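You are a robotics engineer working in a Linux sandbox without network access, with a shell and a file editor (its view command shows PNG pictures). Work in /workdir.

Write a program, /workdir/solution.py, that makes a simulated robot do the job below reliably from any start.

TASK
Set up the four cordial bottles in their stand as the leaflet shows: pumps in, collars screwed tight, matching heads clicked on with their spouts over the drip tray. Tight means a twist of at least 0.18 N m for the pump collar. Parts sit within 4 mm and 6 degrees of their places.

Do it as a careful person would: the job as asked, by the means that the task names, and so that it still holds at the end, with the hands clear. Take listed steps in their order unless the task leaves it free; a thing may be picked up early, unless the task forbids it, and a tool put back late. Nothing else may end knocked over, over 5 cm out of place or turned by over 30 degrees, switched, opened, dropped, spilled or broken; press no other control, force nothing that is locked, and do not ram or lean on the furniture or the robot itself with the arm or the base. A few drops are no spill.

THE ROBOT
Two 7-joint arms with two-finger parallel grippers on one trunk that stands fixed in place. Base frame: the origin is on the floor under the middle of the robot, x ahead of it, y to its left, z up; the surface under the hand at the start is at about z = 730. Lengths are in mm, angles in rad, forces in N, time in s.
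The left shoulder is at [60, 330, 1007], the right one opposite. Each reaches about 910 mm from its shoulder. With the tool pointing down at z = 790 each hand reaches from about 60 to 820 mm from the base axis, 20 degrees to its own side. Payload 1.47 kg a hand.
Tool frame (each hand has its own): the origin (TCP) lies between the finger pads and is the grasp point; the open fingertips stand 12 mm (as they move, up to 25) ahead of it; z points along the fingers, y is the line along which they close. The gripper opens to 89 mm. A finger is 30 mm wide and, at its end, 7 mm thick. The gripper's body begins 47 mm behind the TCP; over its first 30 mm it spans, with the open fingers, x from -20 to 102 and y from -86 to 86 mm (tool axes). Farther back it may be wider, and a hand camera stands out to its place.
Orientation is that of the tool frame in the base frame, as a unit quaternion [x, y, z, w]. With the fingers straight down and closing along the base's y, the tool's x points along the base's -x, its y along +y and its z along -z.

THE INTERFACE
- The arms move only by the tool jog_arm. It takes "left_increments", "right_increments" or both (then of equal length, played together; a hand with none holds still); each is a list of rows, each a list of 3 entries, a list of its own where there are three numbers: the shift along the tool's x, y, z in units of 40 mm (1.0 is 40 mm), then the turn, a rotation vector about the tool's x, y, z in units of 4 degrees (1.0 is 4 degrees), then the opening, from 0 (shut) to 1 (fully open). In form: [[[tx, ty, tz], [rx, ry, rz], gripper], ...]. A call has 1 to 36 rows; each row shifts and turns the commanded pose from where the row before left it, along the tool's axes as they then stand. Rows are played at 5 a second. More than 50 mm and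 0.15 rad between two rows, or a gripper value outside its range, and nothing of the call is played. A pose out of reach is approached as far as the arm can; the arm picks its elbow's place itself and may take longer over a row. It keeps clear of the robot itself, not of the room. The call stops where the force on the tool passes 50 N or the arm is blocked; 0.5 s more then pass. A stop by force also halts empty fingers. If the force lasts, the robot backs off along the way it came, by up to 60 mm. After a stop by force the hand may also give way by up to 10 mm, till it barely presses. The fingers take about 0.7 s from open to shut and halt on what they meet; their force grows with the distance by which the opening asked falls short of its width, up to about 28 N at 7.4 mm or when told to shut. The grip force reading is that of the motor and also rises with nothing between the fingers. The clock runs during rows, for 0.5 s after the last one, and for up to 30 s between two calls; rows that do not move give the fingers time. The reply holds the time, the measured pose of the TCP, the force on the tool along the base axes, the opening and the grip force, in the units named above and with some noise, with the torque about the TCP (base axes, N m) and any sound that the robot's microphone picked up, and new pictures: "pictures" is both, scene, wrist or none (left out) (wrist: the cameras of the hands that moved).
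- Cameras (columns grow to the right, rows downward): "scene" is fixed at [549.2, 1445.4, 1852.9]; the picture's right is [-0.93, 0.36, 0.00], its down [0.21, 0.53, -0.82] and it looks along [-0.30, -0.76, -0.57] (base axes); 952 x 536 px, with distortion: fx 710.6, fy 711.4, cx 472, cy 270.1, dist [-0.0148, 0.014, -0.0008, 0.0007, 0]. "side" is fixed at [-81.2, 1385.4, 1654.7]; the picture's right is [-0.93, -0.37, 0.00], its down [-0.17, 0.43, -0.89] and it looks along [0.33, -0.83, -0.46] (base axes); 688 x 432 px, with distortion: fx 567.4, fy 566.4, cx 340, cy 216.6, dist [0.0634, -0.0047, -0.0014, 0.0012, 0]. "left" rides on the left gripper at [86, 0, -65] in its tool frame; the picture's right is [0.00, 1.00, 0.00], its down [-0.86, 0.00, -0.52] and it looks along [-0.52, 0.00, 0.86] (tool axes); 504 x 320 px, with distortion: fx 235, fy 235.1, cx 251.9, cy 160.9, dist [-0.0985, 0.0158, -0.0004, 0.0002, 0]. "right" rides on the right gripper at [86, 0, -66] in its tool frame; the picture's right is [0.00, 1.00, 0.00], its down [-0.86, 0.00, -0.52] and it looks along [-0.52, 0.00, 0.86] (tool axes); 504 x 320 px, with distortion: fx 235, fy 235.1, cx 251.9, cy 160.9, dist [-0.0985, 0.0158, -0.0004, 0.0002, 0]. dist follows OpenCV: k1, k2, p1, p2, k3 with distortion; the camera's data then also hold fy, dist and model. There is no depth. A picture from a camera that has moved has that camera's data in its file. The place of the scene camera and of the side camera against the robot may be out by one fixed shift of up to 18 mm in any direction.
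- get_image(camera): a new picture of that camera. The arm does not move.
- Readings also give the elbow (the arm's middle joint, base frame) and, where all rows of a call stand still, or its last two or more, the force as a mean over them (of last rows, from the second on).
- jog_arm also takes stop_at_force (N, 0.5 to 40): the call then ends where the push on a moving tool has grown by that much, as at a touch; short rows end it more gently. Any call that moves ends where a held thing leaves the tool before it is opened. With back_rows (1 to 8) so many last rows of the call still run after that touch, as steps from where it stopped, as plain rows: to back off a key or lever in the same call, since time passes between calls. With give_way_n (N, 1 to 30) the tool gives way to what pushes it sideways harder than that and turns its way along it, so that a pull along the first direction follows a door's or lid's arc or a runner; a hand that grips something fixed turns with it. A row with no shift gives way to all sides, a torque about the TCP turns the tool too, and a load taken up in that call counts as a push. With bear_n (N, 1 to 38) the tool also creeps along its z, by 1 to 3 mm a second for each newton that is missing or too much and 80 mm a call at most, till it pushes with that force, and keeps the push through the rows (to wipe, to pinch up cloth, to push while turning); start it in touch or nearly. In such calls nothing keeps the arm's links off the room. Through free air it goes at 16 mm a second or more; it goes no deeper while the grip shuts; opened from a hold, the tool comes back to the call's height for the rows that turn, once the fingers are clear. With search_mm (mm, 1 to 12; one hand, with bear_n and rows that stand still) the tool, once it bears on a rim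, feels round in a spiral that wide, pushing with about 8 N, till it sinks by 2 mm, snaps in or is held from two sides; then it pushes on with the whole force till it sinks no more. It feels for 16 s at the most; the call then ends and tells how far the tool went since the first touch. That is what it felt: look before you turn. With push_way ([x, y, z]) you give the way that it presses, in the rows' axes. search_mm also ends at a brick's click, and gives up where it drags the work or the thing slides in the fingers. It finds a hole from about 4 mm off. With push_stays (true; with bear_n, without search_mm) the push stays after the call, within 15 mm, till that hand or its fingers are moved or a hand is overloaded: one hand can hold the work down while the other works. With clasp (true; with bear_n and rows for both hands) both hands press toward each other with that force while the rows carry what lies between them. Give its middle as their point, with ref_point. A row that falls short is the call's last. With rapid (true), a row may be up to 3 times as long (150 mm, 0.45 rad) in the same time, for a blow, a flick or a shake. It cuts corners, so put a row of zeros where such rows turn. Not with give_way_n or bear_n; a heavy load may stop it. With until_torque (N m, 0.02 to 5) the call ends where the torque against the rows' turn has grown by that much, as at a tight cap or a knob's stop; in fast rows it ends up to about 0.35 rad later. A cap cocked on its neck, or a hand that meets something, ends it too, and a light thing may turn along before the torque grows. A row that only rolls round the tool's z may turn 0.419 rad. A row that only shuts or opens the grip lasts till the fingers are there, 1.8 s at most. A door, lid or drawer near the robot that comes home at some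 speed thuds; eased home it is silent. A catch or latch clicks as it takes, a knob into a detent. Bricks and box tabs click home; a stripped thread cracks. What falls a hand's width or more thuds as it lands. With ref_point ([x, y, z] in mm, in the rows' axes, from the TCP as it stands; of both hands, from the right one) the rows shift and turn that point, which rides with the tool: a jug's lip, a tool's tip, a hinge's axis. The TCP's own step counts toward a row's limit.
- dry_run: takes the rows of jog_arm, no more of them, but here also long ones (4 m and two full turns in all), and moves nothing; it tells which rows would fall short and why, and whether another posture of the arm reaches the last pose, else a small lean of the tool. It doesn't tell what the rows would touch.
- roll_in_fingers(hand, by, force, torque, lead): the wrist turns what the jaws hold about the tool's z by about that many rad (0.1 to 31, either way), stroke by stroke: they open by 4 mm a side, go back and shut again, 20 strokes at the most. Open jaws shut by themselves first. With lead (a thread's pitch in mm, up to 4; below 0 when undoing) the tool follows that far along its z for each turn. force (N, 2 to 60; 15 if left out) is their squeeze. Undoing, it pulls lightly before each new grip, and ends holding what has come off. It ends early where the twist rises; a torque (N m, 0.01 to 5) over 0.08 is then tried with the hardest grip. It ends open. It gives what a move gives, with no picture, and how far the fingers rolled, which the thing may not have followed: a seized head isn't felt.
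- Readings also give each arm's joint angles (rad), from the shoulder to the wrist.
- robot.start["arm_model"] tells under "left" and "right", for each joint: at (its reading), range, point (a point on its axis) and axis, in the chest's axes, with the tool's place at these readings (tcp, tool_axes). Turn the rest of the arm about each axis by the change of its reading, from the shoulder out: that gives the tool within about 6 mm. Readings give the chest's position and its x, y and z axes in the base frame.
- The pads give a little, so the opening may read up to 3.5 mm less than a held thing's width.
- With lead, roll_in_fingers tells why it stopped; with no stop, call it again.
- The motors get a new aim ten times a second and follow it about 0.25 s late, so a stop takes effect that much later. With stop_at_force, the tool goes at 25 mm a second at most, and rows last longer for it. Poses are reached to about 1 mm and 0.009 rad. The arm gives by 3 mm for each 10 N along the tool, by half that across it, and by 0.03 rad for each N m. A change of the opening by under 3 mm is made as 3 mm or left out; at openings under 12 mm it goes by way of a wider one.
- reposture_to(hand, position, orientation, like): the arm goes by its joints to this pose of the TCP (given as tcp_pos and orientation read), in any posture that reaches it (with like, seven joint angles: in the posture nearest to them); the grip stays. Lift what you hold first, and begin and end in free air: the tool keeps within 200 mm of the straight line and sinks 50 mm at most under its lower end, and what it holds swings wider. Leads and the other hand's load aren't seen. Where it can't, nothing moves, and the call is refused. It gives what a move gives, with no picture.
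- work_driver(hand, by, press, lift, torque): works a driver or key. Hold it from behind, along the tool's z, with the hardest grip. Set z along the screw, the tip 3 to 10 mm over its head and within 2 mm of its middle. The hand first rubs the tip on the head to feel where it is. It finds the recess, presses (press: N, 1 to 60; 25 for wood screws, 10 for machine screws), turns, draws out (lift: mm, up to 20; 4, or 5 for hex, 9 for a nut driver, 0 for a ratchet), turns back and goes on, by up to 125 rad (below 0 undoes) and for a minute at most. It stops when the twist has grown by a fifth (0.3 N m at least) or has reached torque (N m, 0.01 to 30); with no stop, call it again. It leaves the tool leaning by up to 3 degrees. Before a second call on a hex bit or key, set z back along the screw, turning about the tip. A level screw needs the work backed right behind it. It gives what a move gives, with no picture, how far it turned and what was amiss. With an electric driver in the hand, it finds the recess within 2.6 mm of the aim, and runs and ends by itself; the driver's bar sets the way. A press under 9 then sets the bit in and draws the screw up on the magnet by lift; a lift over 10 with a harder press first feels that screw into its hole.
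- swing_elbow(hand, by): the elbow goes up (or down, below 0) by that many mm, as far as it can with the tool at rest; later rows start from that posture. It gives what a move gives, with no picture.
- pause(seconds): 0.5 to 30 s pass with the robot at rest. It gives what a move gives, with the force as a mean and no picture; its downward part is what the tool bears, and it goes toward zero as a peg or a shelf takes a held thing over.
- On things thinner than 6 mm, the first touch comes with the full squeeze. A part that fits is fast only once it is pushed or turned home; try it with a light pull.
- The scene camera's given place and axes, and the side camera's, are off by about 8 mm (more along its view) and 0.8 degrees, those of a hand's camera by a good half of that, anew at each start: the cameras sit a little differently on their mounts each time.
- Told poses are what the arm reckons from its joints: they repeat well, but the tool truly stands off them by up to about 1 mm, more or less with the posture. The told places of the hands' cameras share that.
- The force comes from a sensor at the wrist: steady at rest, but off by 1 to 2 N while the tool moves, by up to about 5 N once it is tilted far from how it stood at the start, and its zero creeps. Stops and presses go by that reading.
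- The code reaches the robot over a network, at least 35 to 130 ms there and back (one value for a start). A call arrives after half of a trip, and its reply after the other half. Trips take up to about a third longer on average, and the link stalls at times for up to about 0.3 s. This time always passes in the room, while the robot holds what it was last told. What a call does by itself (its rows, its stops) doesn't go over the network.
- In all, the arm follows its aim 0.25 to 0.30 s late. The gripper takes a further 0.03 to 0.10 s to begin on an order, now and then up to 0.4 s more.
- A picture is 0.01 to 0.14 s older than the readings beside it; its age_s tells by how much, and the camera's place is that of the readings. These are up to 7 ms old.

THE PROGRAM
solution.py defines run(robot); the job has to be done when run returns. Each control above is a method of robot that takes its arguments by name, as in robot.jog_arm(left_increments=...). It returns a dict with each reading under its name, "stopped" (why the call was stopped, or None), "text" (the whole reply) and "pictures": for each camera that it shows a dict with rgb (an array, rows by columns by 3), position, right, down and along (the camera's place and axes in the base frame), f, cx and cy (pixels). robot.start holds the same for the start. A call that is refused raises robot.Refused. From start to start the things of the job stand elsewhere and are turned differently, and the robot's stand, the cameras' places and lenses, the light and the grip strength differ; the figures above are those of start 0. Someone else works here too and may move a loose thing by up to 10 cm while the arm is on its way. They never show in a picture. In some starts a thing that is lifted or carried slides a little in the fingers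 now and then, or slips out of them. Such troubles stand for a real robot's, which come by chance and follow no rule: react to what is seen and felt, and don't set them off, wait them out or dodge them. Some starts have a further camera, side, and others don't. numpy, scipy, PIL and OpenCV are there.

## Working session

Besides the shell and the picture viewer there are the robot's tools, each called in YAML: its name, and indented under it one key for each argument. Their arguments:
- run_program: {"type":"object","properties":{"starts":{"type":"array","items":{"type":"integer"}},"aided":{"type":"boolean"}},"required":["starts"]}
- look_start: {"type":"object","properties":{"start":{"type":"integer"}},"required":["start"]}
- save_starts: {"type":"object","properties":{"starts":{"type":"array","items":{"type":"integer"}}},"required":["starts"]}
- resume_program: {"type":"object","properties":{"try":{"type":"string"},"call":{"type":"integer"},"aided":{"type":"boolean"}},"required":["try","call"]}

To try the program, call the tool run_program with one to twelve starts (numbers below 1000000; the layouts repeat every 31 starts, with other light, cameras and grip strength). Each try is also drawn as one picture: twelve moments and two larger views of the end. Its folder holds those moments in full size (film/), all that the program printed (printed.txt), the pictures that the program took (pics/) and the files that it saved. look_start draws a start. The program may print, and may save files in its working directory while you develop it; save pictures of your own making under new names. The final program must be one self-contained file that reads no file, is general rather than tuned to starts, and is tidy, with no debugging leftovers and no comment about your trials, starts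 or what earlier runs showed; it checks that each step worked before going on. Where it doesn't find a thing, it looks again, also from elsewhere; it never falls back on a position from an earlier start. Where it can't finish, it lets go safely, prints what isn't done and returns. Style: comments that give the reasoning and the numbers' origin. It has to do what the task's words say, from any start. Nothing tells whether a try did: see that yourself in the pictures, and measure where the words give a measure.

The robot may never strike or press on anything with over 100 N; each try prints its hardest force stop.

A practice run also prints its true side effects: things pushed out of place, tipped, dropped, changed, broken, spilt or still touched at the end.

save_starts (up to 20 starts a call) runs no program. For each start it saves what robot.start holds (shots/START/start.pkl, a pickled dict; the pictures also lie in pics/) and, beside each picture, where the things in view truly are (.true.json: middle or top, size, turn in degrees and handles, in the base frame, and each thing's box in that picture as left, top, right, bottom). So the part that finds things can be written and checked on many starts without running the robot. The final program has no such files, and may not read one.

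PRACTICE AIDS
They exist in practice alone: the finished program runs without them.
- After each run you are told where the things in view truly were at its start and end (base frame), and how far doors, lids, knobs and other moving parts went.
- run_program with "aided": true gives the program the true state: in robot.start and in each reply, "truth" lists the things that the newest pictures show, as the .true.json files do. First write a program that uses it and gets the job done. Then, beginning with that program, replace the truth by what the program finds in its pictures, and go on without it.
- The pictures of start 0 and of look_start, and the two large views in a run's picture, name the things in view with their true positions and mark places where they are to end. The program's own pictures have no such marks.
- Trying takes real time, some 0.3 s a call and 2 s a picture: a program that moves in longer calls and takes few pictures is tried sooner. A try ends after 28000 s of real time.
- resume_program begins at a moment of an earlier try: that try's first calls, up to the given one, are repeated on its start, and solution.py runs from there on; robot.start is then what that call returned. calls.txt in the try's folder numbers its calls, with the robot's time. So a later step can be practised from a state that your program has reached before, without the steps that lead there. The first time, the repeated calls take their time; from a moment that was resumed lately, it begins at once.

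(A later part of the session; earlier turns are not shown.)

```bash
cd /workdir && cat src/p4_hands.py
```

```text
# ---------------------------------------------------------------- grasping

# The tool's pose in the part's frame; `frame` has y across the pads and z along the part.
Grasp = collections.namedtuple("Grasp", "cost width pose frame by_foot")
# The tool's pose on a part, and the direction that it comes from and leaves in.
Stance = collections.namedtuple("Stance", "cost arm grasp tool way", defaults=[None] * 4)
NO_STANCE = Stance(np.inf)

# Bands that the pads can take: frame, width, lower and upper end, turns of the hand.
# Parts that lie the wrong way up are taken by the foot, which leaves their top to the other hand.
FOOT = turn("y", 180)
BANDS = {BOTTLE: [(shift(), 52, 85, 114, [0]), (shift(), 52, 62, 91, [0]), (FOOT, 52, -55, -26, [0])],
         PUMP: [(shift(), 15, 127, 142, [0]), (FOOT, 16.6, -116, -106, [0]), (FOOT, 6.4, -72, -68, [0])],
         COLLAR: [(shift(), 35.6, 5, 19, [0]), (FOOT, 35.6, -8, 0, [0])],
         HEAD: [(shift(), 25.6, 11, 25, range(10, 360, 20)), (FOOT, 21.5, -7, 0, range(0, 360, 15))],
         STAND: [(shift(y=POCKET_Y), 16, 40, 56, [90, 270]),        # the wall between two pockets, or an end
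                 *((shift(x, POCKET_Y), 79, 30, 56, [0, 180]) for x in (-130, 130))],
         RACK: [(shift(), 30, 112, 130, [0])]}
ALIKE = {BOTTLE: 90, PUMP: 20, COLLAR: 15, HEAD: 360, STAND: 360, RACK: 180}    # turns that change nothing
DEPTH = {BOTTLE: 40, PUMP: 122, COLLAR: 48, HEAD: 11}       # from first overlap to the seat
GAPE = 16           # how much wider than a part the fingers open
HOVER = 65


def mat_of(rack):
    """The rack's pose, turned so that its mat lies toward -y. The two are one piece;
    the mat is 280 wide and reaches 260 toward the robot."""
    return rack @ turn("z", 180 * (rack[0, 1] < 0))


def cheapest(stances):
    return min(stances, key=lambda stance: stance.cost, default=NO_STANCE)


@functools.lru_cache(None)
def grasps(shape):
    """Ways to hold a shape, plainest first. The hand may lean about the line that it closes
    along, or stand back; the pads' lowest corner never passes the band's lower end."""
    found = []
    for rank, (origin, width, low, high, spins) in enumerate(BANDS[shape]):
        by_foot, half = origin is FOOT, (high - low) / 2
        leans, backs = (range(-90, 91, 15), [0]) if by_foot else (range(-90, 31, 15), [0, 3, 6])
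        for spin, lean, back in itertools.product(spins, leans, backs):
            sine, cosine = np.sin(np.radians(lean)), np.cos(np.radians(lean))
            x = (14.6 - half) * sine        # a pad is 29.2 wide and ends 1.4 short of the tip
            height = low + max(half, half * cosine + (14.6 - abs(x)) * abs(sine))
            frame = origin @ shift(z=height) @ turn("z", spin)
            pose = frame @ tool_at(0, 0, 0, 0, lean) @ shift(-x, 0, 1.4 + half - back - tip_of(width))
            cost = max(lean / 3, -lean / 5) + 1.5 * back + 6 * rank + (shape is HEAD) * (spin % 180 - 90) ** 2 / 150
            in_pockets = shape is STAND and rank == 0       # which its model leaves out
            if in_pockets or hand_shape(round(width + 4)).gap(apply(inv(pose), shape.skin)).min() > 1:
                found.append(Grasp(cost, width, pose, frame, by_foot))
    return sorted(found, key=lambda grasp: grasp.cost)


class Hands(Scene):
    """Taking things, and bringing them into a hold that suits the place they go to."""

    def __init__(self, robot):
        super().__init__(robot)
        self.spots = []     # where parts have stood level, so that another can be set there
        self.failed = []    # tool poses at which a grasp came to nothing; others are preferred

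    def stance(self, arm, grasp, part, pose, rise=HOVER, slanted=False, obstacles=None):
        """The best way to have the hand on a part at that pose, with a straight way of
        `rise` to it: from above or, if it may be `slanted`, along the fingers."""
        if obstacles is None:
            obstacles = self.known(part)
        tools = [pose @ turn("z", spin) @ grasp.pose for spin in range(0, 360, ALIKE[part.shape])]
        options = [(tool, UP) for tool in tools if tool[2, 2] < 0.1]
        options += [(tool, -tool[:3, 2]) for tool in tools if slanted and -0.99 < tool[2, 2] < 0.1]
        if not options:
            return NO_STANCE
        poses = np.array([[raised(tool, h, way) for h in np.linspace(0, rise, 5)] for tool, way in options])
        joints, reached = arm.solve(poses.reshape(-1, 4, 4))
        joints = joints.reshape(-1, 5, 7)
        usable = np.flatnonzero(reached.reshape(-1, 5).all(1) & (np.ptp(joints[..., 6], axis=1) < 1))
        room, opening = np.full(len(options), 12.0), min(grasp.width + GAPE, OPEN)
        floor = min(part.at(pose).lowest, MAT) if tilt_of(pose) > 60 else MAT      # a fallen part leaves no choice
        for level in range(5):
            if len(usable):
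                room[usable] = np.minimum(
                    room[usable], self.clearance(arm, joints[usable, level], opening, obstacles, floor))
                usable = usable[room[usable] > 2.5]
        top = part.at(pose).middle + 0.4 * part.shape.high[2] * max(pose[2, 2], 0) * UP
        cost = (12 - room) ** 2 / 6 + 0.3 * abs(joints[:, 0, 6]) \
            + 10 * self.hidden(top, (poses[:, 3] @ arm.mount)[:, :3, 3], obstacles)
        for tool in self.failed:
            cost += 8 * ramp(norm((poses[:, 0] - tool) @ (40, 0, -40, 1)), 40, 0)
        return cheapest(Stance(cost[i], arm, grasp, *options[i]) for i in usable)

    def placing(self, arm, grasp, part, goal):
        return NO_STANCE if grasp.by_foot else self.stance(arm, grasp, part, goal, DEPTH[part.shape] + 25)

    def plan(self, part, pose, goal=None, detours=True, limit=np.inf):
        """How to take a part at that pose so that it gets to the goal most simply: straight
        there, or else by way of the table or of the other hand."""
        best = Stance(limit)
        seated = pose[2, 3] > MAT + 4 and tilt_of(pose) < 10
        rise = max(HOVER, seated * (DEPTH.get(part.shape, 0) + 15))
        for grasp, arm in itertools.product(grasps(part.shape), self.arms):
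            if grasp.cost + 60 * grasp.by_foot >= best.cost:
                continue
            stance = self.stance(arm, grasp, part, pose, rise, not seated)
            cost = grasp.cost + stance.cost
            if goal is not None and cost < best.cost:
                detour = 60 if grasp.by_foot else 20 if grasp.pose[2, 2] < -0.4 else np.inf
                cost += min(self.placing(arm, grasp, part, goal).cost, detour if detours else np.inf)
            if cost < best.cost:
                best = stance._replace(cost=cost)
        return best if best.arm else NO_STANCE

    def review(self, part, views):
        """Correct a loose part's pose from close views. It may have been moved between them, so
        the newest one that shows its place has to bear it out by itself as well. But glare can hide
        it close up: if a look round has found it again just where it was missed, it is there."""
        if part.base:
            self.refit(part.base, views)
        before, group, others = part.middle, [part] + self.riders(part), self.known(*(arm.load for arm in self.arms))
        newest = [view for view in views if len(outline(part, view, others)[0]) > 40][-1:] or views
        missed = not self.refit(part, views) or norm(part.middle - before) > 8 \
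            or agreement(group, newest, others) < agreement(group, views, others) / 2
        if missed and norm(part.missed_at - before) > 5:
            part.missed_at = before
            raise Mishap(f"the {part.name} is not where it was")

    def take(self, part, stance, review):
        """Close the fingers on a part, looking twice on the way. False if the part
        turns out to lie so differently that the grasp has to be chosen anew."""
        _, arm, grasp, tool, way = stance
        planned, views = part.pose, []
        on_part = inv(planned) @ tool
        self.failed.append(tool)
        arm.grip(grasp.width + GAPE)
        self.travel(arm, raised(tool, HOVER, way))
        for height in (28, 0):
            views.append(self.view(arm))
            review(part, views)
            aim = part.pose @ on_part
            if norm(to_step(inv(tool) @ aim) * (1, 1, 1, 70, 70, 40)) > 8:
                arm.jog(raised(tool, HOVER, way))
                return False
            arm.jog(raised(aim, height, way), stop_at_force=TOUCH)
            if norm((arm.pose - raised(aim, height, way))[:3, 3]) > 3.5:
                arm.jog(raised(tool, HOVER, way))
                raise Mishap(f"the fingers met something on their way to the {part.name}")
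        arm.grip(0)
        if abs(arm.width - grasp.width) > 3:
            arm.grip(0)         # the fingers start late now and then
        if abs(arm.width - grasp.width) > 3:
            arm.grip(max(arm.width, grasp.width) + GAPE)
            arm.jog(raised(aim, HOVER, way))
            raise Mishap(f"the fingers did not close on the {part.name}")
        # The pads have centred and squared the part; in the other ways it is as last seen.
        arm.hold = from_step(to_step(inv(arm.pose) @ aim) * (1, 0, 1, 0, 1, 0)) @ inv(grasp.pose)
        arm.load, arm.grasp, part.base = part, grasp, None
        self.failed.pop()
        return True

    @staticmethod
    def let_go(arm, way=UP):
        """Open and draw back till the fingers are clear of the part; a bottle's top is up to 80 above them."""
        bottle, arm.load = arm.load and arm.load.shape is BOTTLE, None
        arm.grip(arm.grasp.width + GAPE)
        arm.jog(raised(arm.pose, 90 if bottle else 40, way))

    def slide(self, thing, goal):
        """Draw the stand, or the rack with its mat, a little way along the table."""
        for _ in range(3):
            around = self.known(thing, *self.riders(thing))
            stances = (self.stance(arm, grasp, thing, thing.pose) for grasp in grasps(thing.shape)
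                       for arm in self.arms if self.stance(arm, grasp, thing, goal, obstacles=around).arm)
            stance = cheapest(itertools.islice((stance for stance in stances if stance.arm), 4))
            if stance.arm:
                self.park(self.other_arm(stance.arm))
                if self.take(thing, stance, self.review):
                    stance.arm.load = None      # it is never lifted
                    stance.arm.jog(goal @ inv(thing.pose) @ stance.arm.pose, stop_at_force=20)
                    self.let_go(stance.arm)
                    self.move(thing, goal)
                    self.survey()
                    return

    def pick(self, part, goal):
        for _ in range(4):
            stance = self.plan(part, part.pose, goal)
            if not stance.arm:
                break
            arm = stance.arm
            self.park(self.other_arm(arm))
            if self.take(part, stance, self.review):
                part.lay, tool, width = part.pose, arm.pose, arm.width
                seated = part.pose[2, 3] > MAT + 4 and tilt_of(part.pose) < 10
                if abs(part.pose[2, :3]).max() > 0.999 and part.lowest < MAT + 2:
                    self.spots.append(np.r_[(part.pose @ (0, 0, part.shape.high[2] / 2, 1))[:2], part.lowest])
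                if arm.jog(raised(arm.pose, max(HOVER, seated * (DEPTH[part.shape] + 15)), stance.way))["stopped"]:
                    raise Mishap(f"lifting the {part.name} failed")
                if abs(arm.width - width) > 1 and not seated:       # it hangs by an edge: back down with it
                    arm.jog(tool, stop_at_force=TOUCH / 2)
                    self.let_go(arm, stance.way)
                    raise Mishap(f"the {part.name} has slid in the fingers")
                self.view(arm)
                return
        raise Mishap(f"no hand can get at the {part.name}")

    def set_down(self, arm, goal, more=()):
        """Stand the held part on a free spot, or a pump in the rack, or leave it at one of
        `more` poses, so that it can go to the goal from there."""
        part, best, mat = arm.load, NO_STANCE, mat_of(self.rack.pose)
        if part.shape is PUMP:
            base, rise, poses = self.rack, DEPTH[PUMP] + 25, [self.rack.pose @ shift(x, 0, 8) for x in SLOT_X]
        else:
            spots = [(mat @ (x, y, 0, 1))[:3] for y in (-130, -80, -180) for x in (0, 50, -50, 100, -100)]
            spots += [spot for spot in self.spots if abs(apply(inv(mat), spot[None])[0, 0]) > 170]
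            base, rise, poses = None, HOVER, [shift(*spot) @ turn("z", yaw_of(self.stand.pose) + yaw)
                                              for spot in spots for yaw in range(0, ALIKE[part.shape], 45)]
        poses = [pose for pose in poses if self.gaps(apply(pose, part.shape.skin)[None], self.known(part, base)) > 20]
        for pose in [*poses, *more]:
            if best.cost > 4:
                stance = self.stance(arm, arm.grasp, part, pose, rise)
                if stance.cost < best.cost:
                    onward = min(self.plan(part, pose, goal, False, min(best.cost - stance.cost, 20)).cost, 50)
                    best = cheapest([best, stance._replace(cost=stance.cost + onward)])
        if not best.arm:
            raise Mishap(f"there is no place to set the {part.name} down")
        self.park(self.other_arm(arm))
        self.travel(arm, raised(best.tool, rise))
        self.view(arm)
        tool = best.tool @ inv(arm.grasp.pose) @ inv(arm.hold)
        arm.jog(raised(tool, rise - 20))
        arm.jog(raised(tool, -8), stop_at_force=TOUCH / 2)
        if arm.pose[2, 3] > tool[2, 3] + 15:
            arm.jog(raised(tool, rise))
            raise Mishap(f"something is in the way of setting the {part.name} down")
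        self.let_go(arm)
        part.pose, part.base = best.tool @ inv(arm.grasp.pose), base

    def hand_over(self, giver, goal):
        """Hold the part out level between the two arms, for the other hand to take its top."""
        part, taker, best, offer = giver.load, self.other_arm(giver), NO_STANCE, None
        toward = turn("x", -90 if giver.side == "right" else 90)
        poses = np.array([shift(x, 0, 1040) @ toward @ turn("z", roll) @ inv(giver.hold)
                          for x in (420, 500) for roll in range(0, 360, 30)])
        joints, reached = giver.solve(poses)
        for tool in poses[reached & (self.room(giver, joints) > 15)]:
            obstacles = self.known(part) + [giver.hand().at(tool)]
            for grasp in grasps(part.shape):
                if grasp.cost < min(best.cost, 10) and grasp.pose[2, 2] < -0.99:
                    stance = self.stance(taker, grasp, part, tool @ giver.hold, HOVER, True, obstacles)
                    if grasp.cost + stance.cost < best.cost:
                        best, offer = stance._replace(cost=grasp.cost + stance.cost), tool
        if not best.arm:
            raise Mishap(f"the hands cannot pass the {part.name}")

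        def review(part, views):
            others = self.known(part) + [giver.hand()]
            seen = fitted(part, views, shift(*part.middle), [2] * 3 + [0.02] * 3, others)
            dev_fit("offer", part, seen, [agreement(seen, views, others)], views, others)  #DEV
            part.pose = seen.pose

        self.park(taker)
        self.travel(giver, offer)
        self.view(giver)
        if self.take(part, best._replace(way=-best.tool[:3, 2]), review):
            self.let_go(giver, -giver.pose[:3, 2])
            self.park(giver)
            self.view(taker)

    def fetch(self, part, goal):
        """Get a part into a hand that can set it at the goal, and give the stance for that."""
        for _ in range(8):
            arm = self.holder(part)
            if arm is None:
                self.pick(part, goal)
            elif arm.grasp.by_foot:
                self.hand_over(arm, goal)
            else:
                stance = self.placing(arm, arm.grasp._replace(pose=inv(arm.hold)), part, goal)
                if stance.arm:
                    return stance
                self.set_down(arm, goal)
        raise Mishap(f"the {part.name} could not be got into a good hold")
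```

```bash
cd /workdir && cat src/p5_job.py
```

```text
# ---------------------------------------------------------------- the job

HEIGHT = {BOTTLE: 0, PUMP: 20, COLLAR: 128, HEAD: 171.5}    # of each foot, over the bottle's
ENTERED = {BOTTLE: 20, PUMP: 20, COLLAR: 6, HEAD: 8}        # caught on a rim, a part stands higher than that
TURNS, PITCH, THREAD = 4 * np.pi, 3, 6      # a collar's travel: two turns of 3 mm
TIGHT = 0.25        # N m: the 0.18 asked for, with a margin of twice the sensor's noise
SQUARE = 4          # degrees: the 6 allowed, less what the pictures may be off by
ROUNDS = 8          # so many in a row may get no further before the job is given up


class Job(Hands):
    def __init__(self, robot):
        super().__init__(robot)
        self.pockets = {}                                   # colour: x along the stand
        self.order = []                                     # the colours, as they are taken in each step
        self.home = {}                                      # where the stand and the rack stood at first
        self.stacks = {colour: [] for colour in COLOURS}    # the parts fitted so far
        self.turned = collections.Counter()                 # rad, for each colour's collar
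        self.tight, self.clicked = set(), set()             # colours

    def read_labels(self, views):
        """Each pocket has its cordial's colour on a label above the tray. Where the labels
        show too poorly to say otherwise, the leaflet's order holds."""
        votes = 0.1 * np.eye(4)
        for view, (number, x) in itertools.product(views, enumerate(POCKET_X)):
            points = apply(self.stand.pose, np.array(
                [(x + along, -12, z) for along in range(-24, 25, 6) for z in range(32, 49, 4)]))
            if apply(inv(self.stand.pose), view.eye[None])[0, 1] < -100:
                pixels = view.project(points)[None]
                seen = sample(view.clear, pixels) * ~self.hidden(view.eye, points, self.known(self.stand))
                votes[number] += [np.mean(seen * sample(view.mask(colour), pixels)) for colour in COLOURS]
        log("labels", votes.round(2).tolist())  #DEV
        order = max(itertools.permutations(range(4)), key=lambda order: votes[range(4), order].sum())
        self.pockets = {COLOURS[colour]: x for colour, x in zip(order, POCKET_X)}

    def seat(self, shape, colour):
        """Where a part belongs: on the axis of the two below it, and square with the stand."""
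        pose = self.stand.pose @ shift(self.pockets[colour], POCKET_Y, POCKET_FLOOR)
        below = [part for part in self.stacks[colour] if HEIGHT[part.shape] < HEIGHT[shape]][-2:]
        if below:
            pose[:3, 3] = np.mean([part.pose[:3, 3] - HEIGHT[part.shape] * UP for part in below], 0)
        return raised(pose, HEIGHT[shape] + THREAD * (shape is COLLAR and colour not in self.tight))

    def next_parts(self, colour):
        """The parts that could go into this pocket next."""
        parts = ([self.bottles[colour]], self.pumps, self.collars, [self.heads[colour]], [])
        return [part for part in parts[len(self.stacks[colour])] if part.base is not self.stand]

    def sight(self, colour, views):
        """Correct the poses of the stand and of what is in this pocket from close views. The
        parts start from the middles of their pockets each time, so that no errors add up."""
        for pocket, stack in self.stacks.items():
            for part in stack:
                part.pose = shift(*(self.seat(BOTTLE, pocket) - part.pose)[:2, 3]) @ part.pose
        self.review(self.stand, views)
        for part in self.stacks[colour][-2:]:
            self.refit(part, views)

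    def adopt(self, part, colour, views, close=True):
        """Count a part as fitted if the views show it in its seat."""
        seat, top, others = self.seat(part.shape, colour), (0, 0, part.shape.high[2], 1), self.known(part)
        guesses = [fitted(part.at(pose), views, shift(*(pose @ top)[:3]), (2, 2, 0.3, 0.01, 0.01, 0.05), others)
                   for pose in (seat, part.pose, *spun(part.at(seat), views)) if pose is not None]
        seen = max(guesses, key=lambda guess: matched(guess, views, others) + 0.04 * (guess is guesses[0]))
        dev_fit("confirm", part.at(seat), seen, agreement(seen, views, others), views, others)  #DEV
        if agreement(seen, views, others) < (THERE if close else SEEN) or norm((seen.pose - seat) @ top) > 6:
            return False
        part.pose = shift(*(seen.pose @ top)[:2], seat[2, 3]) @ turn("z", yaw_of(seen.pose))
        part.base = self.stand
        self.stacks[colour].append(part)
        return True

    def check_places(self, things, views):
        """Also look into the stand: a part may have fallen out of its seat, or into it."""
        super().check_places(things, views)
        for colour in self.pockets:
            for part in self.stacks[colour][-1:]:
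                fast = colour in {COLLAR: self.tight, HEAD: self.clicked}.get(part.shape, ())
                if not self.refit(part, views) and not fast:
                    part.pose = part.base = None
                    self.stacks[colour].pop()
            for part in self.next_parts(colour):
                near = part.pose is None or norm((part.pose - self.seat(part.shape, colour))[:3, 3]) < 25
                if near and not self.holder(part) and self.adopt(part, colour, views, close=False):
                    break

    def draw_stand_near(self):
        """Screwing needs an upright hand, which reaches 685 from its shoulder at the collars' height.
        A stand too far off is drawn nearer, but ends within 50 mm and 30 degrees of its first place."""
        shoulders = np.array([arm.pivots[0, :2] for arm in self.arms])
        pockets = np.array([(x, POCKET_Y, 0) for x in POCKET_X])

        def beyond(pose):
            return norm(apply(pose, pockets)[:, None, :2] - shoulders).min(1).max() - 685

        def free(pose):
            way = np.linspace(apply(self.stand.pose, STAND.skin), apply(pose, STAND.skin), 4)[1:]
            return (self.gaps(way, self.known(self.stand, *self.riders(self.stand))) > (0, 4, 8)).all()

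        if beyond(self.stand.pose) > 0:
            options = [(10 * max(beyond(pose) + 8, 0) + far + abs(spin), pose)
                       for far in (20, 30, 40) for spin in range(-20, 21, 10) for way in ring(far, 0)
                       if free(pose := self.home[self.stand] @ shift(*way) @ turn("z", spin))]
            if options:
                self.slide(self.stand, min(options, key=lambda option: option[0])[1])

    def draw_rack_near(self, wanted):
        """A hand has to lean over the rack to get at a part behind it, which it can't far off.
        The rack's mat is then drawn 38 mm nearer. It ends near the table's edge, so parts
        on the table there are moved first."""
        home = mat_of(self.home[self.rack])
        goal = shift(*(raised(home, -38, home[:3, 1]) - self.rack.pose)[:2, 3]) @ self.rack.pose
        if norm((goal - self.rack.pose)[:2, 3]) < 10 or (abs(inv(home) @ wanted.pose)[:2, 3] > (200, 80)).any():
            raise Mishap(f"no hand can get at the {wanted.name}")
        for part in self.known(self.stand, self.rack, self.leaflet):
            local = apply(inv(home) @ part.pose, part.shape.skin)
            if part.lowest < MAT - 3 and ((abs(local[:, 0]) < 145) & (local[:, 1] < -230) & (local[:, 2] < 6)).any():
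                self.pick(part, None)
                self.set_down(self.holder(part), None)
        self.slide(self.rack, goal)
        if norm((goal - self.rack.pose)[:2, 3]) > 10:
            raise Mishap("the rack could not be drawn nearer")

    def install(self, part, colour):
        """Fetch a part, set it into its seat, and see that it stays there."""
        stance = self.fetch(part, self.seat(part.shape, colour))
        arm, stack, depth = stance.arm, self.stacks[colour], DEPTH[part.shape]
        spin = inv(self.seat(part.shape, colour)) @ stance.tool @ arm.hold
        self.clicked.discard(colour)
        self.turned[colour] = 0

        def tool(height):
            return raised(self.seat(part.shape, colour) @ spin @ inv(arm.hold), height)

        def entered():
            return arm.pose[2, 3] < tool(ENTERED[part.shape])[2, 3]

        self.park(self.other_arm(arm))
        mouth = self.seat(part.shape, colour)[:3, 3] + (depth - 20 * (len(stack) > 1)) * UP
        for attempt in range(3):
            # The part hides its seat at the last, so the first look is from the side.
            views = [self.look_at(arm, mouth, stance.tool, [self.stand] + stack, attempt > 0)]
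            self.sight(colour, views)
            self.travel(arm, tool(depth + 25))
            for _ in range(3):
                arm.jog(tool(depth + 14))
                views.append(self.view(arm))
                self.sight(colour, views)
                if norm((arm.pose - tool(depth + 14))[:3, 3]) < 3:
                    break
            arm.jog(tool(depth + 4), stop_at_force=TOUCH)
            weight = arm.read("force")
            arm.jog(tool(-6), stop_at_force=TOUCH)
            log("  down: left %.1f" % (arm.pose - tool(0))[2, 3], "lateral", (arm.pose - tool(0))[:2, 3].round(1))  #DEV
            if part.shape is HEAD:
                if self.click(arm, tool(0), weight, entered()):
                    self.clicked.add(colour)
                    break
                self.view(arm)      # the head may have slid up in the fingers
            elif not entered():
                arm.jog(tool(-6), stop_at_force=TOUCH)      # it may only have rubbed
                if attempt and not entered():
                    arm.jog(arm.pose, bear_n=8, search_mm=5, push_way=(-arm.pose[2, :3]).tolist())
            if entered():
                break
            arm.jog(raised(arm.pose, (tool(depth + 25) - arm.pose)[2, 3]))
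        else:
            self.set_down(arm, self.seat(part.shape, colour))       # for a fresh hold
            raise Mishap(f"the {part.name} does not go into its seat")
        self.ease_off(arm, weight)
        self.let_go(arm)
        if not self.adopt(part, colour, [self.view(arm)]):
            raise Mishap(f"the {part.name} did not stay in its seat")

    def click(self, arm, seated, weight, on_stem):
        """Press a head down its stem till it snaps, which takes up to some 35 N; the first
        4 mm go with under half of that. The arm bends aside by 0.1 mm for each N, so each
        step also steers it back over the stem."""
        first = arm.pose[2, 3]
        for _ in range(40):
            reply = arm.jog(shift(*0.6 * (seated - arm.pose)[:2, 3], -1.5) @ arm.pose)
            snapped = "snap" in reply["text"] or "click" in reply["text"]
            push, height = norm(arm.read("force") - weight), arm.pose[2, 3]
            on_stem |= height < first - 1.5
            if snapped or reply["stopped"] or push > (43 if on_stem else 19) or height < seated[2, 3] - 5:
                break
        self.ease_off(arm, weight)
        return snapped

    @staticmethod
    def ease_off(arm, weight):
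        """Take the push off before letting go, or the hand would spring down."""
        pressed = arm.pose
        for _ in range(5):
            push = (arm.read("force") - weight)[2]
            if push < 4:
                break
            arm.jog(shift(*(pressed - arm.pose)[:2, 3], min(push / 2.5, 5)) @ arm.pose)

    def stand_over(self, colour, grasps):
        """Bring an open hand 14 mm short of its hold on the top part in a pocket, looking
        twice on the way. Gives the arm and the tool's pose for that hold."""
        part = self.stacks[colour][-1]
        stances = [self.stance(arm, grasp, part, part.pose, 38) for arm in self.arms for grasp in grasps]
        stance = cheapest(s._replace(cost=s.cost + s.grasp.cost + norm((s.tool - s.arm.pose)[:3, 3]) / 50)
                          for s in stances if s.arm)
        if not stance.arm:
            raise Mishap(f"no hand can stand over the {colour} bottle")
        arm, on_part, views = stance.arm, inv(part.pose) @ stance.tool, []
        self.park(self.other_arm(arm))
        arm.grasp = stance.grasp
        arm.grip(stance.grasp.width + GAPE)
        self.travel(arm, raised(stance.tool, 38))
        for height in (26, 14):
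            views.append(self.view(arm))
            self.sight(colour, views)
            if arm.jog(raised(part.pose @ on_part, height), stop_at_force=TOUCH)["stopped"]:
                raise Mishap(f"the fingers met something over the {colour} bottle")
        return arm, part.pose @ on_part

    def tighten(self, colour):
        """The collar runs free for two turns and then comes tight within 0.1 rad. At 0.35 N m or
        so the whole stand would turn, so the last of the way is gone slowly and with a push
        that holds the stand down. A collar that binds early is cocked, and is turned back."""
        collar = self.stacks[colour][2]
        arm, tool = self.stand_over(colour, grasps(COLLAR)[:1])
        sunk = THREAD * min(self.turned[colour] / TURNS, 1)
        if arm.jog(raised(tool, -sunk), stop_at_force=TOUCH)["stopped"]:
            raise Mishap("the fingers met something on their way to a collar")

        def twist(by, pace, torque):
            start = arm.pose
            stopped = arm.jog(start @ from_step([0, 0, PITCH * by / (2 * np.pi), 0, 0, by]), pace,
                              until_torque=torque)["stopped"]
            self.turned[colour] += to_step(inv(start) @ arm.pose)[5]
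            return "torque" in (stopped or "")

        if (free := TURNS - 0.8 - self.turned[colour]) > 1:
            self.turned[colour] += arm.call("roll_in_fingers", hand=arm.side, by=free, force=20,
                                            torque=0.07, lead=PITCH)["fingers rolled"]
        for _ in range(8):
            joints = arm.read("joint angles")
            joints[6] = 0       # the wrist turns back to its middle
            arm.jog(arm.pose @ turn("z", yaw_of(inv(arm.pose) @ arm.forward(joints[None])[0][0])))
            arm.grip(0)
            if twist(1.4, 0.04, 0.08):
                if self.turned[colour] < TURNS - 3:
                    arm.call("roll_in_fingers", hand=arm.side, by=-1 - self.turned.pop(colour), force=28, lead=-PITCH)
                    break
                weight = arm.read("force")
                arm.jog(raised(arm.pose, -3))
                if twist(0.25, 0.01, TIGHT):
                    collar.pose = raised(collar.pose, -THREAD)
                    self.tight.add(colour)
                self.ease_off(arm, weight)
                break
            arm.grip(arm.grasp.width + GAPE)
        self.let_go(arm)
        if colour not in self.tight:
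            raise Mishap(f"the {colour} bottle's collar did not come tight")
        self.sight(colour, [self.view(arm)])

    def press_home(self, colour):
        """For a head that slides in the grip before it clicks: press it with the shut fingertips."""
        arm, tool = self.stand_over(colour, grasps(HEAD)[:2])
        seated = shift(*self.seat(HEAD, colour)[:3, 3] - tool[:3, 3]) @ raised(tool, HEAD.high[2] + tip_of(0))
        arm.jog(raised(seated, 18))
        arm.grip(0)
        weight = arm.read("force")
        arm.jog(seated, stop_at_force=TOUCH)
        # A head that stays down on its stem under the full push has clicked unheard.
        if self.click(arm, seated, weight, True) or arm.pose[2, 3] < seated[2, 3] + 4:
            self.clicked.add(colour)
        arm.jog(raised(seated, 40))
        if colour not in self.clicked:
            raise Mishap(f"the {colour} head does not click")

    def askew(self, colour):
        """By how many degrees a head's spout is off being square to the tray."""
        return wrap(yaw_of(self.heads[colour].pose) - yaw_of(self.stand.pose))

    def aim_spout(self, colour):
        head = self.heads[colour]
        arm, tool = self.stand_over(colour, grasps(HEAD)[:12])
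        if arm.jog(tool, stop_at_force=TOUCH)["stopped"]:
            raise Mishap(f"the fingers met something on their way to the {head.name}")
        arm.grip(0)
        arm.jog(head.pose @ turn("z", -self.askew(colour)) @ inv(head.pose) @ arm.pose, 0.04, until_torque=0.12)
        head.pose = head.pose @ turn("z", yaw_of(arm.pose @ inv(tool)))
        self.let_go(arm)
        self.sight(colour, [self.view(arm)])
        if abs(self.askew(colour)) > SQUARE:
            raise Mishap(f"the {head.name}'s spout does not stay square to the tray")

    def put(self, colour):
        """Fit the next part; of parts that are all alike, the one in hand or the easiest."""
        parts = self.next_parts(colour)
        loose = [part for part in parts if self.holder(part)] or [part for part in parts if part.pose is not None]
        if not loose:
            raise Mishap(f"no {parts[0].name} is to be seen")
        best, cost = loose[0], np.inf
        for arm in self.arms:
            if arm.load not in (None, best):
                self.set_down(arm, None, [arm.load.lay])
        if not self.holder(best):
            for part in loose:
                plan = self.plan(part, part.pose, self.seat(part.shape, colour), limit=cost)
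                if plan.arm:
                    best, cost = part, plan.cost
            if cost == np.inf:
                return self.draw_rack_near(best)
        return self.install(best, colour)

    def steps_left(self):
        """What is still to do, in the leaflet's order: the way to do it, the colour, and what is amiss."""
        for level, kind in enumerate(("bottle", "pump", "collar", "head")):
            for colour in self.order or COLOURS:
                fitted_in = len(self.stacks[colour]) > level
                if not fitted_in:
                    yield self.put, colour, f"the {kind} is not in place"
                if kind == "collar" and colour not in self.tight:
                    yield self.tighten, colour, "the collar is not tight"
                if kind == "head" and colour not in self.clicked:
                    yield self.press_home, colour, "the head is not clicked on"
                if kind == "head" and fitted_in and abs(self.askew(colour)) > SQUARE:
                    yield self.aim_spout, colour, "the spout is askew"

    def look_round(self):
        for arm in self.arms:
            if not arm.load and arm.opening == 0 and arm.width > EMPTY:     # stopped with a hand on the work
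                self.let_go(arm)
        views = self.survey()
        if self.stand.pose is None or self.rack.pose is None:
            raise Mishap("the stand or the pump rack is not to be seen")
        self.home.setdefault(self.stand, self.stand.pose)
        if self.rack not in self.home or norm((self.rack.pose - self.home[self.rack])[:2, 3]) > 48:
            self.home[self.rack] = self.rack.pose       # further off than it is ever drawn, someone has moved it
        if not self.pockets:
            self.read_labels(views)
            # The pockets farthest from the small parts come first, while there is most choice.
            self.order = sorted(COLOURS, key=lambda c: -norm(self.seat(BOTTLE, c)[:3, 3] - self.arms[1].pivots[0]))
        if any(self.steps_left()) and not any(arm.load for arm in self.arms):
            self.draw_stand_near()

    def work(self):
        """Each round begins with a look at everything. The job is done when that shows
        nothing left to do; the hands are then high up and clear."""
        lefts = []
        while len(lefts) <= ROUNDS or min(lefts[-ROUNDS:]) < min(lefts[:-ROUNDS]):
            colour = None
            try:
                self.look_round()
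                if not any(self.steps_left()):
                    return
                while any(self.steps_left()):
                    step, colour, _ = next(self.steps_left())
                    step(colour)
            except Mishap as mishap:
                print(f"Looking round again: {mishap}.")
                log("MISHAP", mishap)  #DEV
                if colour and not any(arm.load for arm in self.arms):   # the others may clear the way
                    self.order.remove(colour)
                    self.order.append(colour)
            lefts.append(len(list(self.steps_left())))

    def leave(self):
        """Set down what is still held, take the hands clear and tell what is not done."""
        for arm in self.arms:
            try:
                if arm.load:
                    self.set_down(arm, None, [arm.load.lay])
                self.park(arm)
            except Mishap as mishap:
                print(f"The {arm.side} hand stays where it is: {mishap}.")
        for _, colour, fault in self.steps_left():
            print(f"Not done at the {colour} bottle: {fault}.")


def run(robot):
    job = Job(robot)
    try:
        job.work()
    finally:
        job.leave()
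```

```bash
cd /workdir && sed -n 100,300p src/p3_arm.py
```

```text
            self.swing(self.forward(middle[None])[0][0], middle, splits - 1)
            return self.swing(pose, joints, splits - 1)
        if reply["stopped"]:
            raise Mishap(f"the {self.side} arm was stopped on its way: {reply['stopped']}")

    def snapshot(self):
        """A picture, and the hand as it stood then."""
        return self.jog(self.pose, pictures="wrist")["pictures"][self.side], self.hand()

    def hand(self):
        return Thing("hand", hand_shape(round(self.width)), pose=self.pose)

    def forward(self, joints):
        """For rows of joint angles the tool's pose, and each joint's point and axis."""
        pose, pivots, axes = np.tile(np.eye(4), (len(joints), 1, 1)), [], []
        for angle, pivot, axis in zip((joints - self.zero).T[..., None, None], self.pivots, self.axes):
            pivots.append(apply(pose, pivot[None])[:, 0])
            axes.append(pose[:, :3, :3] @ axis)
            twist = np.zeros((4, 4))
            twist[:3] = np.c_[np.cross(np.eye(3), axis), np.cross(pivot, axis)]
            pose = pose @ (np.eye(4) + np.sin(angle) * twist + (1 - np.cos(angle)) * (twist @ twist))
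        return pose @ self.tool, np.stack(pivots, 1), np.stack(axes, 1)

    def forearm(self, joints):
        """The middles of balls of radius 55 that hold the arm from the elbow to the hand. It bulges
        outward along the axes of the elbow and the wrist; the right arm is the left one's mirror image."""
        tool, pivots, axes = self.forward(joints)
        axes = axes if self.side == "left" else -axes
        elbow = np.array([(0, 0), (45, 0)]) @ axes[:, 3:5]
        wrist = np.array([(0, 0), (0, 42), (40, 45), (80, 42), (120, 22), (160, 0), (205, 0), (250, 10)]) @ axes[:, 4:6]
        return np.hstack([pivots[:, 3:4] + elbow, pivots[:, 5:6] + wrist, pivots[:, 6:],
                          apply(tool, np.array([(0, 0, -200), (0, 0, -245)]))])

    def solve(self, poses, margin=1.0):
        """Joint angles for the poses, and which are in reach with a margin for corrections.
        The third joint stays at zero: that keeps the elbow high and away from the trunk."""
        poses = np.array(poses)
        joints = np.tile([0, 0.1, 0, 1.5, 0, 1.2, 0.0], (len(poses), 1))
        wanted = poses[:, :3, 3] - 200 * poses[:, :3, 2] - self.pivots[0]
        now = self.forward(joints[:1])[0][0, :3, 3] - self.pivots[0]
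        joints[:, 0] = (np.arctan2(wanted[:, 1], wanted[:, 0]) - np.arctan2(now[1], now[0])) * self.axes[0, 2]
        free = [0, 1, 3, 4, 5]
        for _ in range(16):
            tool, pivots, axes = self.forward(joints)
            slope = np.dstack([np.cross(axes, tool[:, None, :3, 3] - pivots) / 300,
                               np.cross(axes, tool[:, None, :3, 2])])[:, free]
            miss = np.hstack([(poses - tool)[:, :3, 3] / 300, (poses - tool)[:, :3, 2]])
            step = np.linalg.solve(slope @ np.swapaxes(slope, 1, 2) + 1e-3 * np.eye(5), slope @ miss[..., None])
            joints[:, free] += np.clip(step[..., 0], -0.3, 0.3)
        joints[:, 6] = np.arctan2((np.cross(tool[:, :3, 0], poses[:, :3, 0]) * axes[:, 6]).sum(1),
                                  (tool[:, :3, 0] * poses[:, :3, 0]).sum(1))
        stretch = norm(pivots[:, 5] - pivots[:, 0])
        slack = norm(pivots[:, 3] - pivots[:, 0]) + norm(pivots[:, 5] - pivots[:, 3]) - stretch
        spare = np.minimum(joints - self.limits[:, 0], self.limits[:, 1] - joints).min(1)
        # Neither at a joint's end, nor stretched out straight, nor folded against the robot.
        return joints, (norm(miss) < 1e-3) & (spare > 0.15 * margin) & (slack > 8 * margin) \
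            & (stretch > 215 + 15 * margin) & (pivots[:, 5, 0] > 170 + 20 * margin)


# ---------------------------------------------------------------- the scene

COLOURS = ("teal", "green", "red", "yellow")    # the leaflet's order: mint, lime, cherry, lemon
# Things agree with their pictures by 0.35 to 0.7, in glare or shadow by 0.25. The best
# look-alike on the whole table stays under 0.25, the best at a given place under 0.15.
SEEN, FAINT, THERE = 0.28, 0.22, 0.19


def tool_at(x, y, z, yaw, lean=0.0):
    """A tool pose; with a lean above zero the fingers point away from the camera's side."""
    return shift(x, y, z) @ turn("z", yaw) @ turn("y", -lean) @ DOWN


# Poses above everything on the table that show all of it in reach, from three sides.
LOOKOUTS = {"left": [(400, 120, 1080, 0, -10), (500, 230, 1070, 270), (480, 200, 1080, 90),
                     (400, 420, 1090, 345, -10)],
            "right": [(480, -130, 1060, 270), (480, -180, 1060, 90), (480, -450, 1050, 90),
                      (540, -330, 1050, 30, -10), (400, -420, 1070, 15, -12)]}


class Scene:
    """What is known of the table, and moving and looking about in it."""

    def __init__(self, robot):
        readings = dict(robot.start)
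        self.arms = [Arm(robot, readings, side) for side in ("left", "right")]
        self.stand, self.rack = Thing("stand", STAND, "brown"), Thing("pump rack", RACK, "edge")
        self.bottles = {c: Thing(f"{c} bottle", BOTTLE, c) for c in COLOURS}
        self.pumps = [Thing("pump", PUMP, "white") for _ in COLOURS]
        self.collars = [Thing("collar", COLLAR, "black") for _ in COLOURS]
        self.heads = {c: Thing(f"{c} head", HEAD, c) for c in COLOURS}
        self.leaflet = Thing("leaflet", LEAFLET, "white")
        self.things = [self.stand, self.rack, self.leaflet,
                       *self.bottles.values(), *self.pumps, *self.heads.values(), *self.collars]

    def other_arm(self, arm):
        return self.arms[arm is self.arms[0]]

    def holder(self, thing):
        return next((arm for arm in self.arms if arm.load is thing), None)

    def known(self, *but):
        return [thing for thing in self.things if thing.pose is not None and thing not in but]

    def riders(self, thing):
        return [rider for rider in self.known() if rider.base is thing]

    def move(self, thing, pose):
        """Note a thing's new pose; what sits on it goes along."""
        for rider in self.riders(thing):
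            rider.pose = pose @ inv(thing.pose) @ rider.pose
        thing.pose = pose

    # ---- keeping clear

    def obstacles(self, arm):
        return self.known(arm.load) + [self.other_arm(arm).hand()]

    @staticmethod
    def gaps(points, obstacles, far=40.0):
        """For each row of points, its least distance to the obstacles, up to `far`."""
        flat = points.reshape(-1, 3)
        least, low, high = np.full(len(flat), far), flat.min(0) - far, flat.max(0) + far
        for thing in obstacles:
            corners = apply(thing.pose, thing.shape.points)
            if (corners.min(0) < high).all() and (corners.max(0) > low).all():
                local = apply(inv(thing.pose), flat)
                near = ((local > thing.shape.low - far) & (local < thing.shape.high + far)).all(1)
                least[near] = np.minimum(least[near], thing.shape.gap(local[near]))
        return least.reshape(points.shape[:-1]).min(-1)

    def clearance(self, arm, joints, width, obstacles, floor=MAT):
        """The room round the hand and the forearm in these postures. The floor's height is known well,
        so the fingertips may come closer to it. Far to the side of the things there may be a wall."""
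        hand, forearm = apply(arm.forward(joints)[0], hand_shape(round(width)).skin), arm.forearm(joints)
        sides = [-350, 350] + [thing.middle[1] for thing in self.known()]
        return np.min([self.gaps(hand, obstacles), 4 * (hand[..., 2].min(1) - floor - 2),
                       self.gaps(forearm, obstacles, 95.0) - 55, forearm[..., 2].min(1) - MAT - 55,
                       forearm[..., 1].min(1) - min(sides) + 150, max(sides) + 150 - forearm[..., 1].max(1)], 0)

    def room(self, arm, joints):
        """The room round the arm as it is now, and round its load."""
        obstacles = self.obstacles(arm)
        room = self.clearance(arm, joints, arm.width, obstacles)
        if arm.load:
            load = apply(arm.forward(joints)[0] @ arm.hold, arm.load.shape.skin)
            room = np.min([room, self.gaps(load, obstacles), load[..., 2].min(1) - MAT], 0)
        return room

    @staticmethod
    def hidden(point, eyes, obstacles):
        return np.max([thing.nearness(point, eyes, 3) for thing in obstacles], 0) > 1

    def peril(self, points):
        """How bad it would be to lose a load with these points. It bounces about as far as it
        falls, and the table's edge is some 290 before the rack."""
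        height, inside = points[..., 2].min(-1) - TABLE, points[..., 0].mean(-1) - self.rack.pose[0, 3] + 290
        return ramp(height, 70, 200) + 6 * ramp(inside / np.maximum(height, 80), 1, -0.3)

    def route(self, arm, target, cramped):
        """Postures to swing through, if any. Swings keep a berth, except near the two ends. An empty
        hand keeps high, above things that may have been moved; a load is kept low and over the table."""
        poses, berth = [target], 22 if arm.load and not cramped else 15
        if arm.load:
            climb = arm.load.at(target @ arm.hold).lowest - arm.load.lowest
            poses += [shift(*share * (arm.pose - target)[:2, 3]) @ shift(x, 0, z) @ target
                      for share in (0.1, 0.4, 0.7) for x in (-110, 0, 110) for z in (0, 12 - climb)]
        for end in (arm.pose, target):
            inward = (arm.pivots[0] - end[:3, 3]) * (1, 1, 0)
            poses += [raised(raised(end, back, inward / norm(inward)), rise) for back in (0, 60, 130)
                      for rise in np.unique(np.clip(1100 - end[2, 3], 0, (60, 100, 130, 170, 220)))]
            if cramped:
                poses += [raised(end, far, -end[:3, 2]) for far in (30, 80)]
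                poses += [shift(*aside) @ end for far, rise in ((30, 30), (70, 10), (70, 70))
                          for aside in ring(far, rise)[::4]]
        joints, reached = arm.solve(poses, 0.3)
        if not reached[0]:
            raise Mishap(f"a pose is out of the {arm.side} arm's reach")
        nodes = np.vstack([arm.read("joint angles"), joints[reached]])
        load = apply(arm.hold, arm.load.shape.points[::20]) if arm.load else np.zeros((0, 3))
        marks = np.vstack([load, hand_shape(round(arm.width)).points[::40]])

        def trail(a, b, count):
            return apply(arm.forward(np.linspace(nodes[a], nodes[b], count))[0], marks)

        def cost(a, b):
            points = trail(a, b, 9)
            steps = np.diff(points, axis=0)
            if arm.load:
                risk, run = self.peril(points[:, :len(load)]), steps[:, :len(load)]
            else:
                risk, run = ramp(points[..., 2].min(1), 930, 860), steps[..., :2]
            return 40 + 30 * abs(nodes[a] - nodes[b]).max() + norm(steps).mean(1).sum() \
                + 1.5 * norm(run).mean(1) @ (risk[1:] + risk[:-1])

        def free(a, b):
            length = norm(np.diff(trail(a, b, 9), axis=0)).max(1).sum()
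            gone = np.linspace(0, length, int(length / 12) + 3)
            needed = np.minimum(berth, np.minimum(spare[a] + 0.1 * gone, spare[b] + 0.1 * gone[::-1]))
            return (self.room(arm, np.linspace(nodes[a], nodes[b], len(gone))) > needed).all()

        spare = np.r_[np.minimum(self.room(arm, nodes[:2]) - 3, 6), np.full(len(nodes), 7 if cramped else berth)]
```

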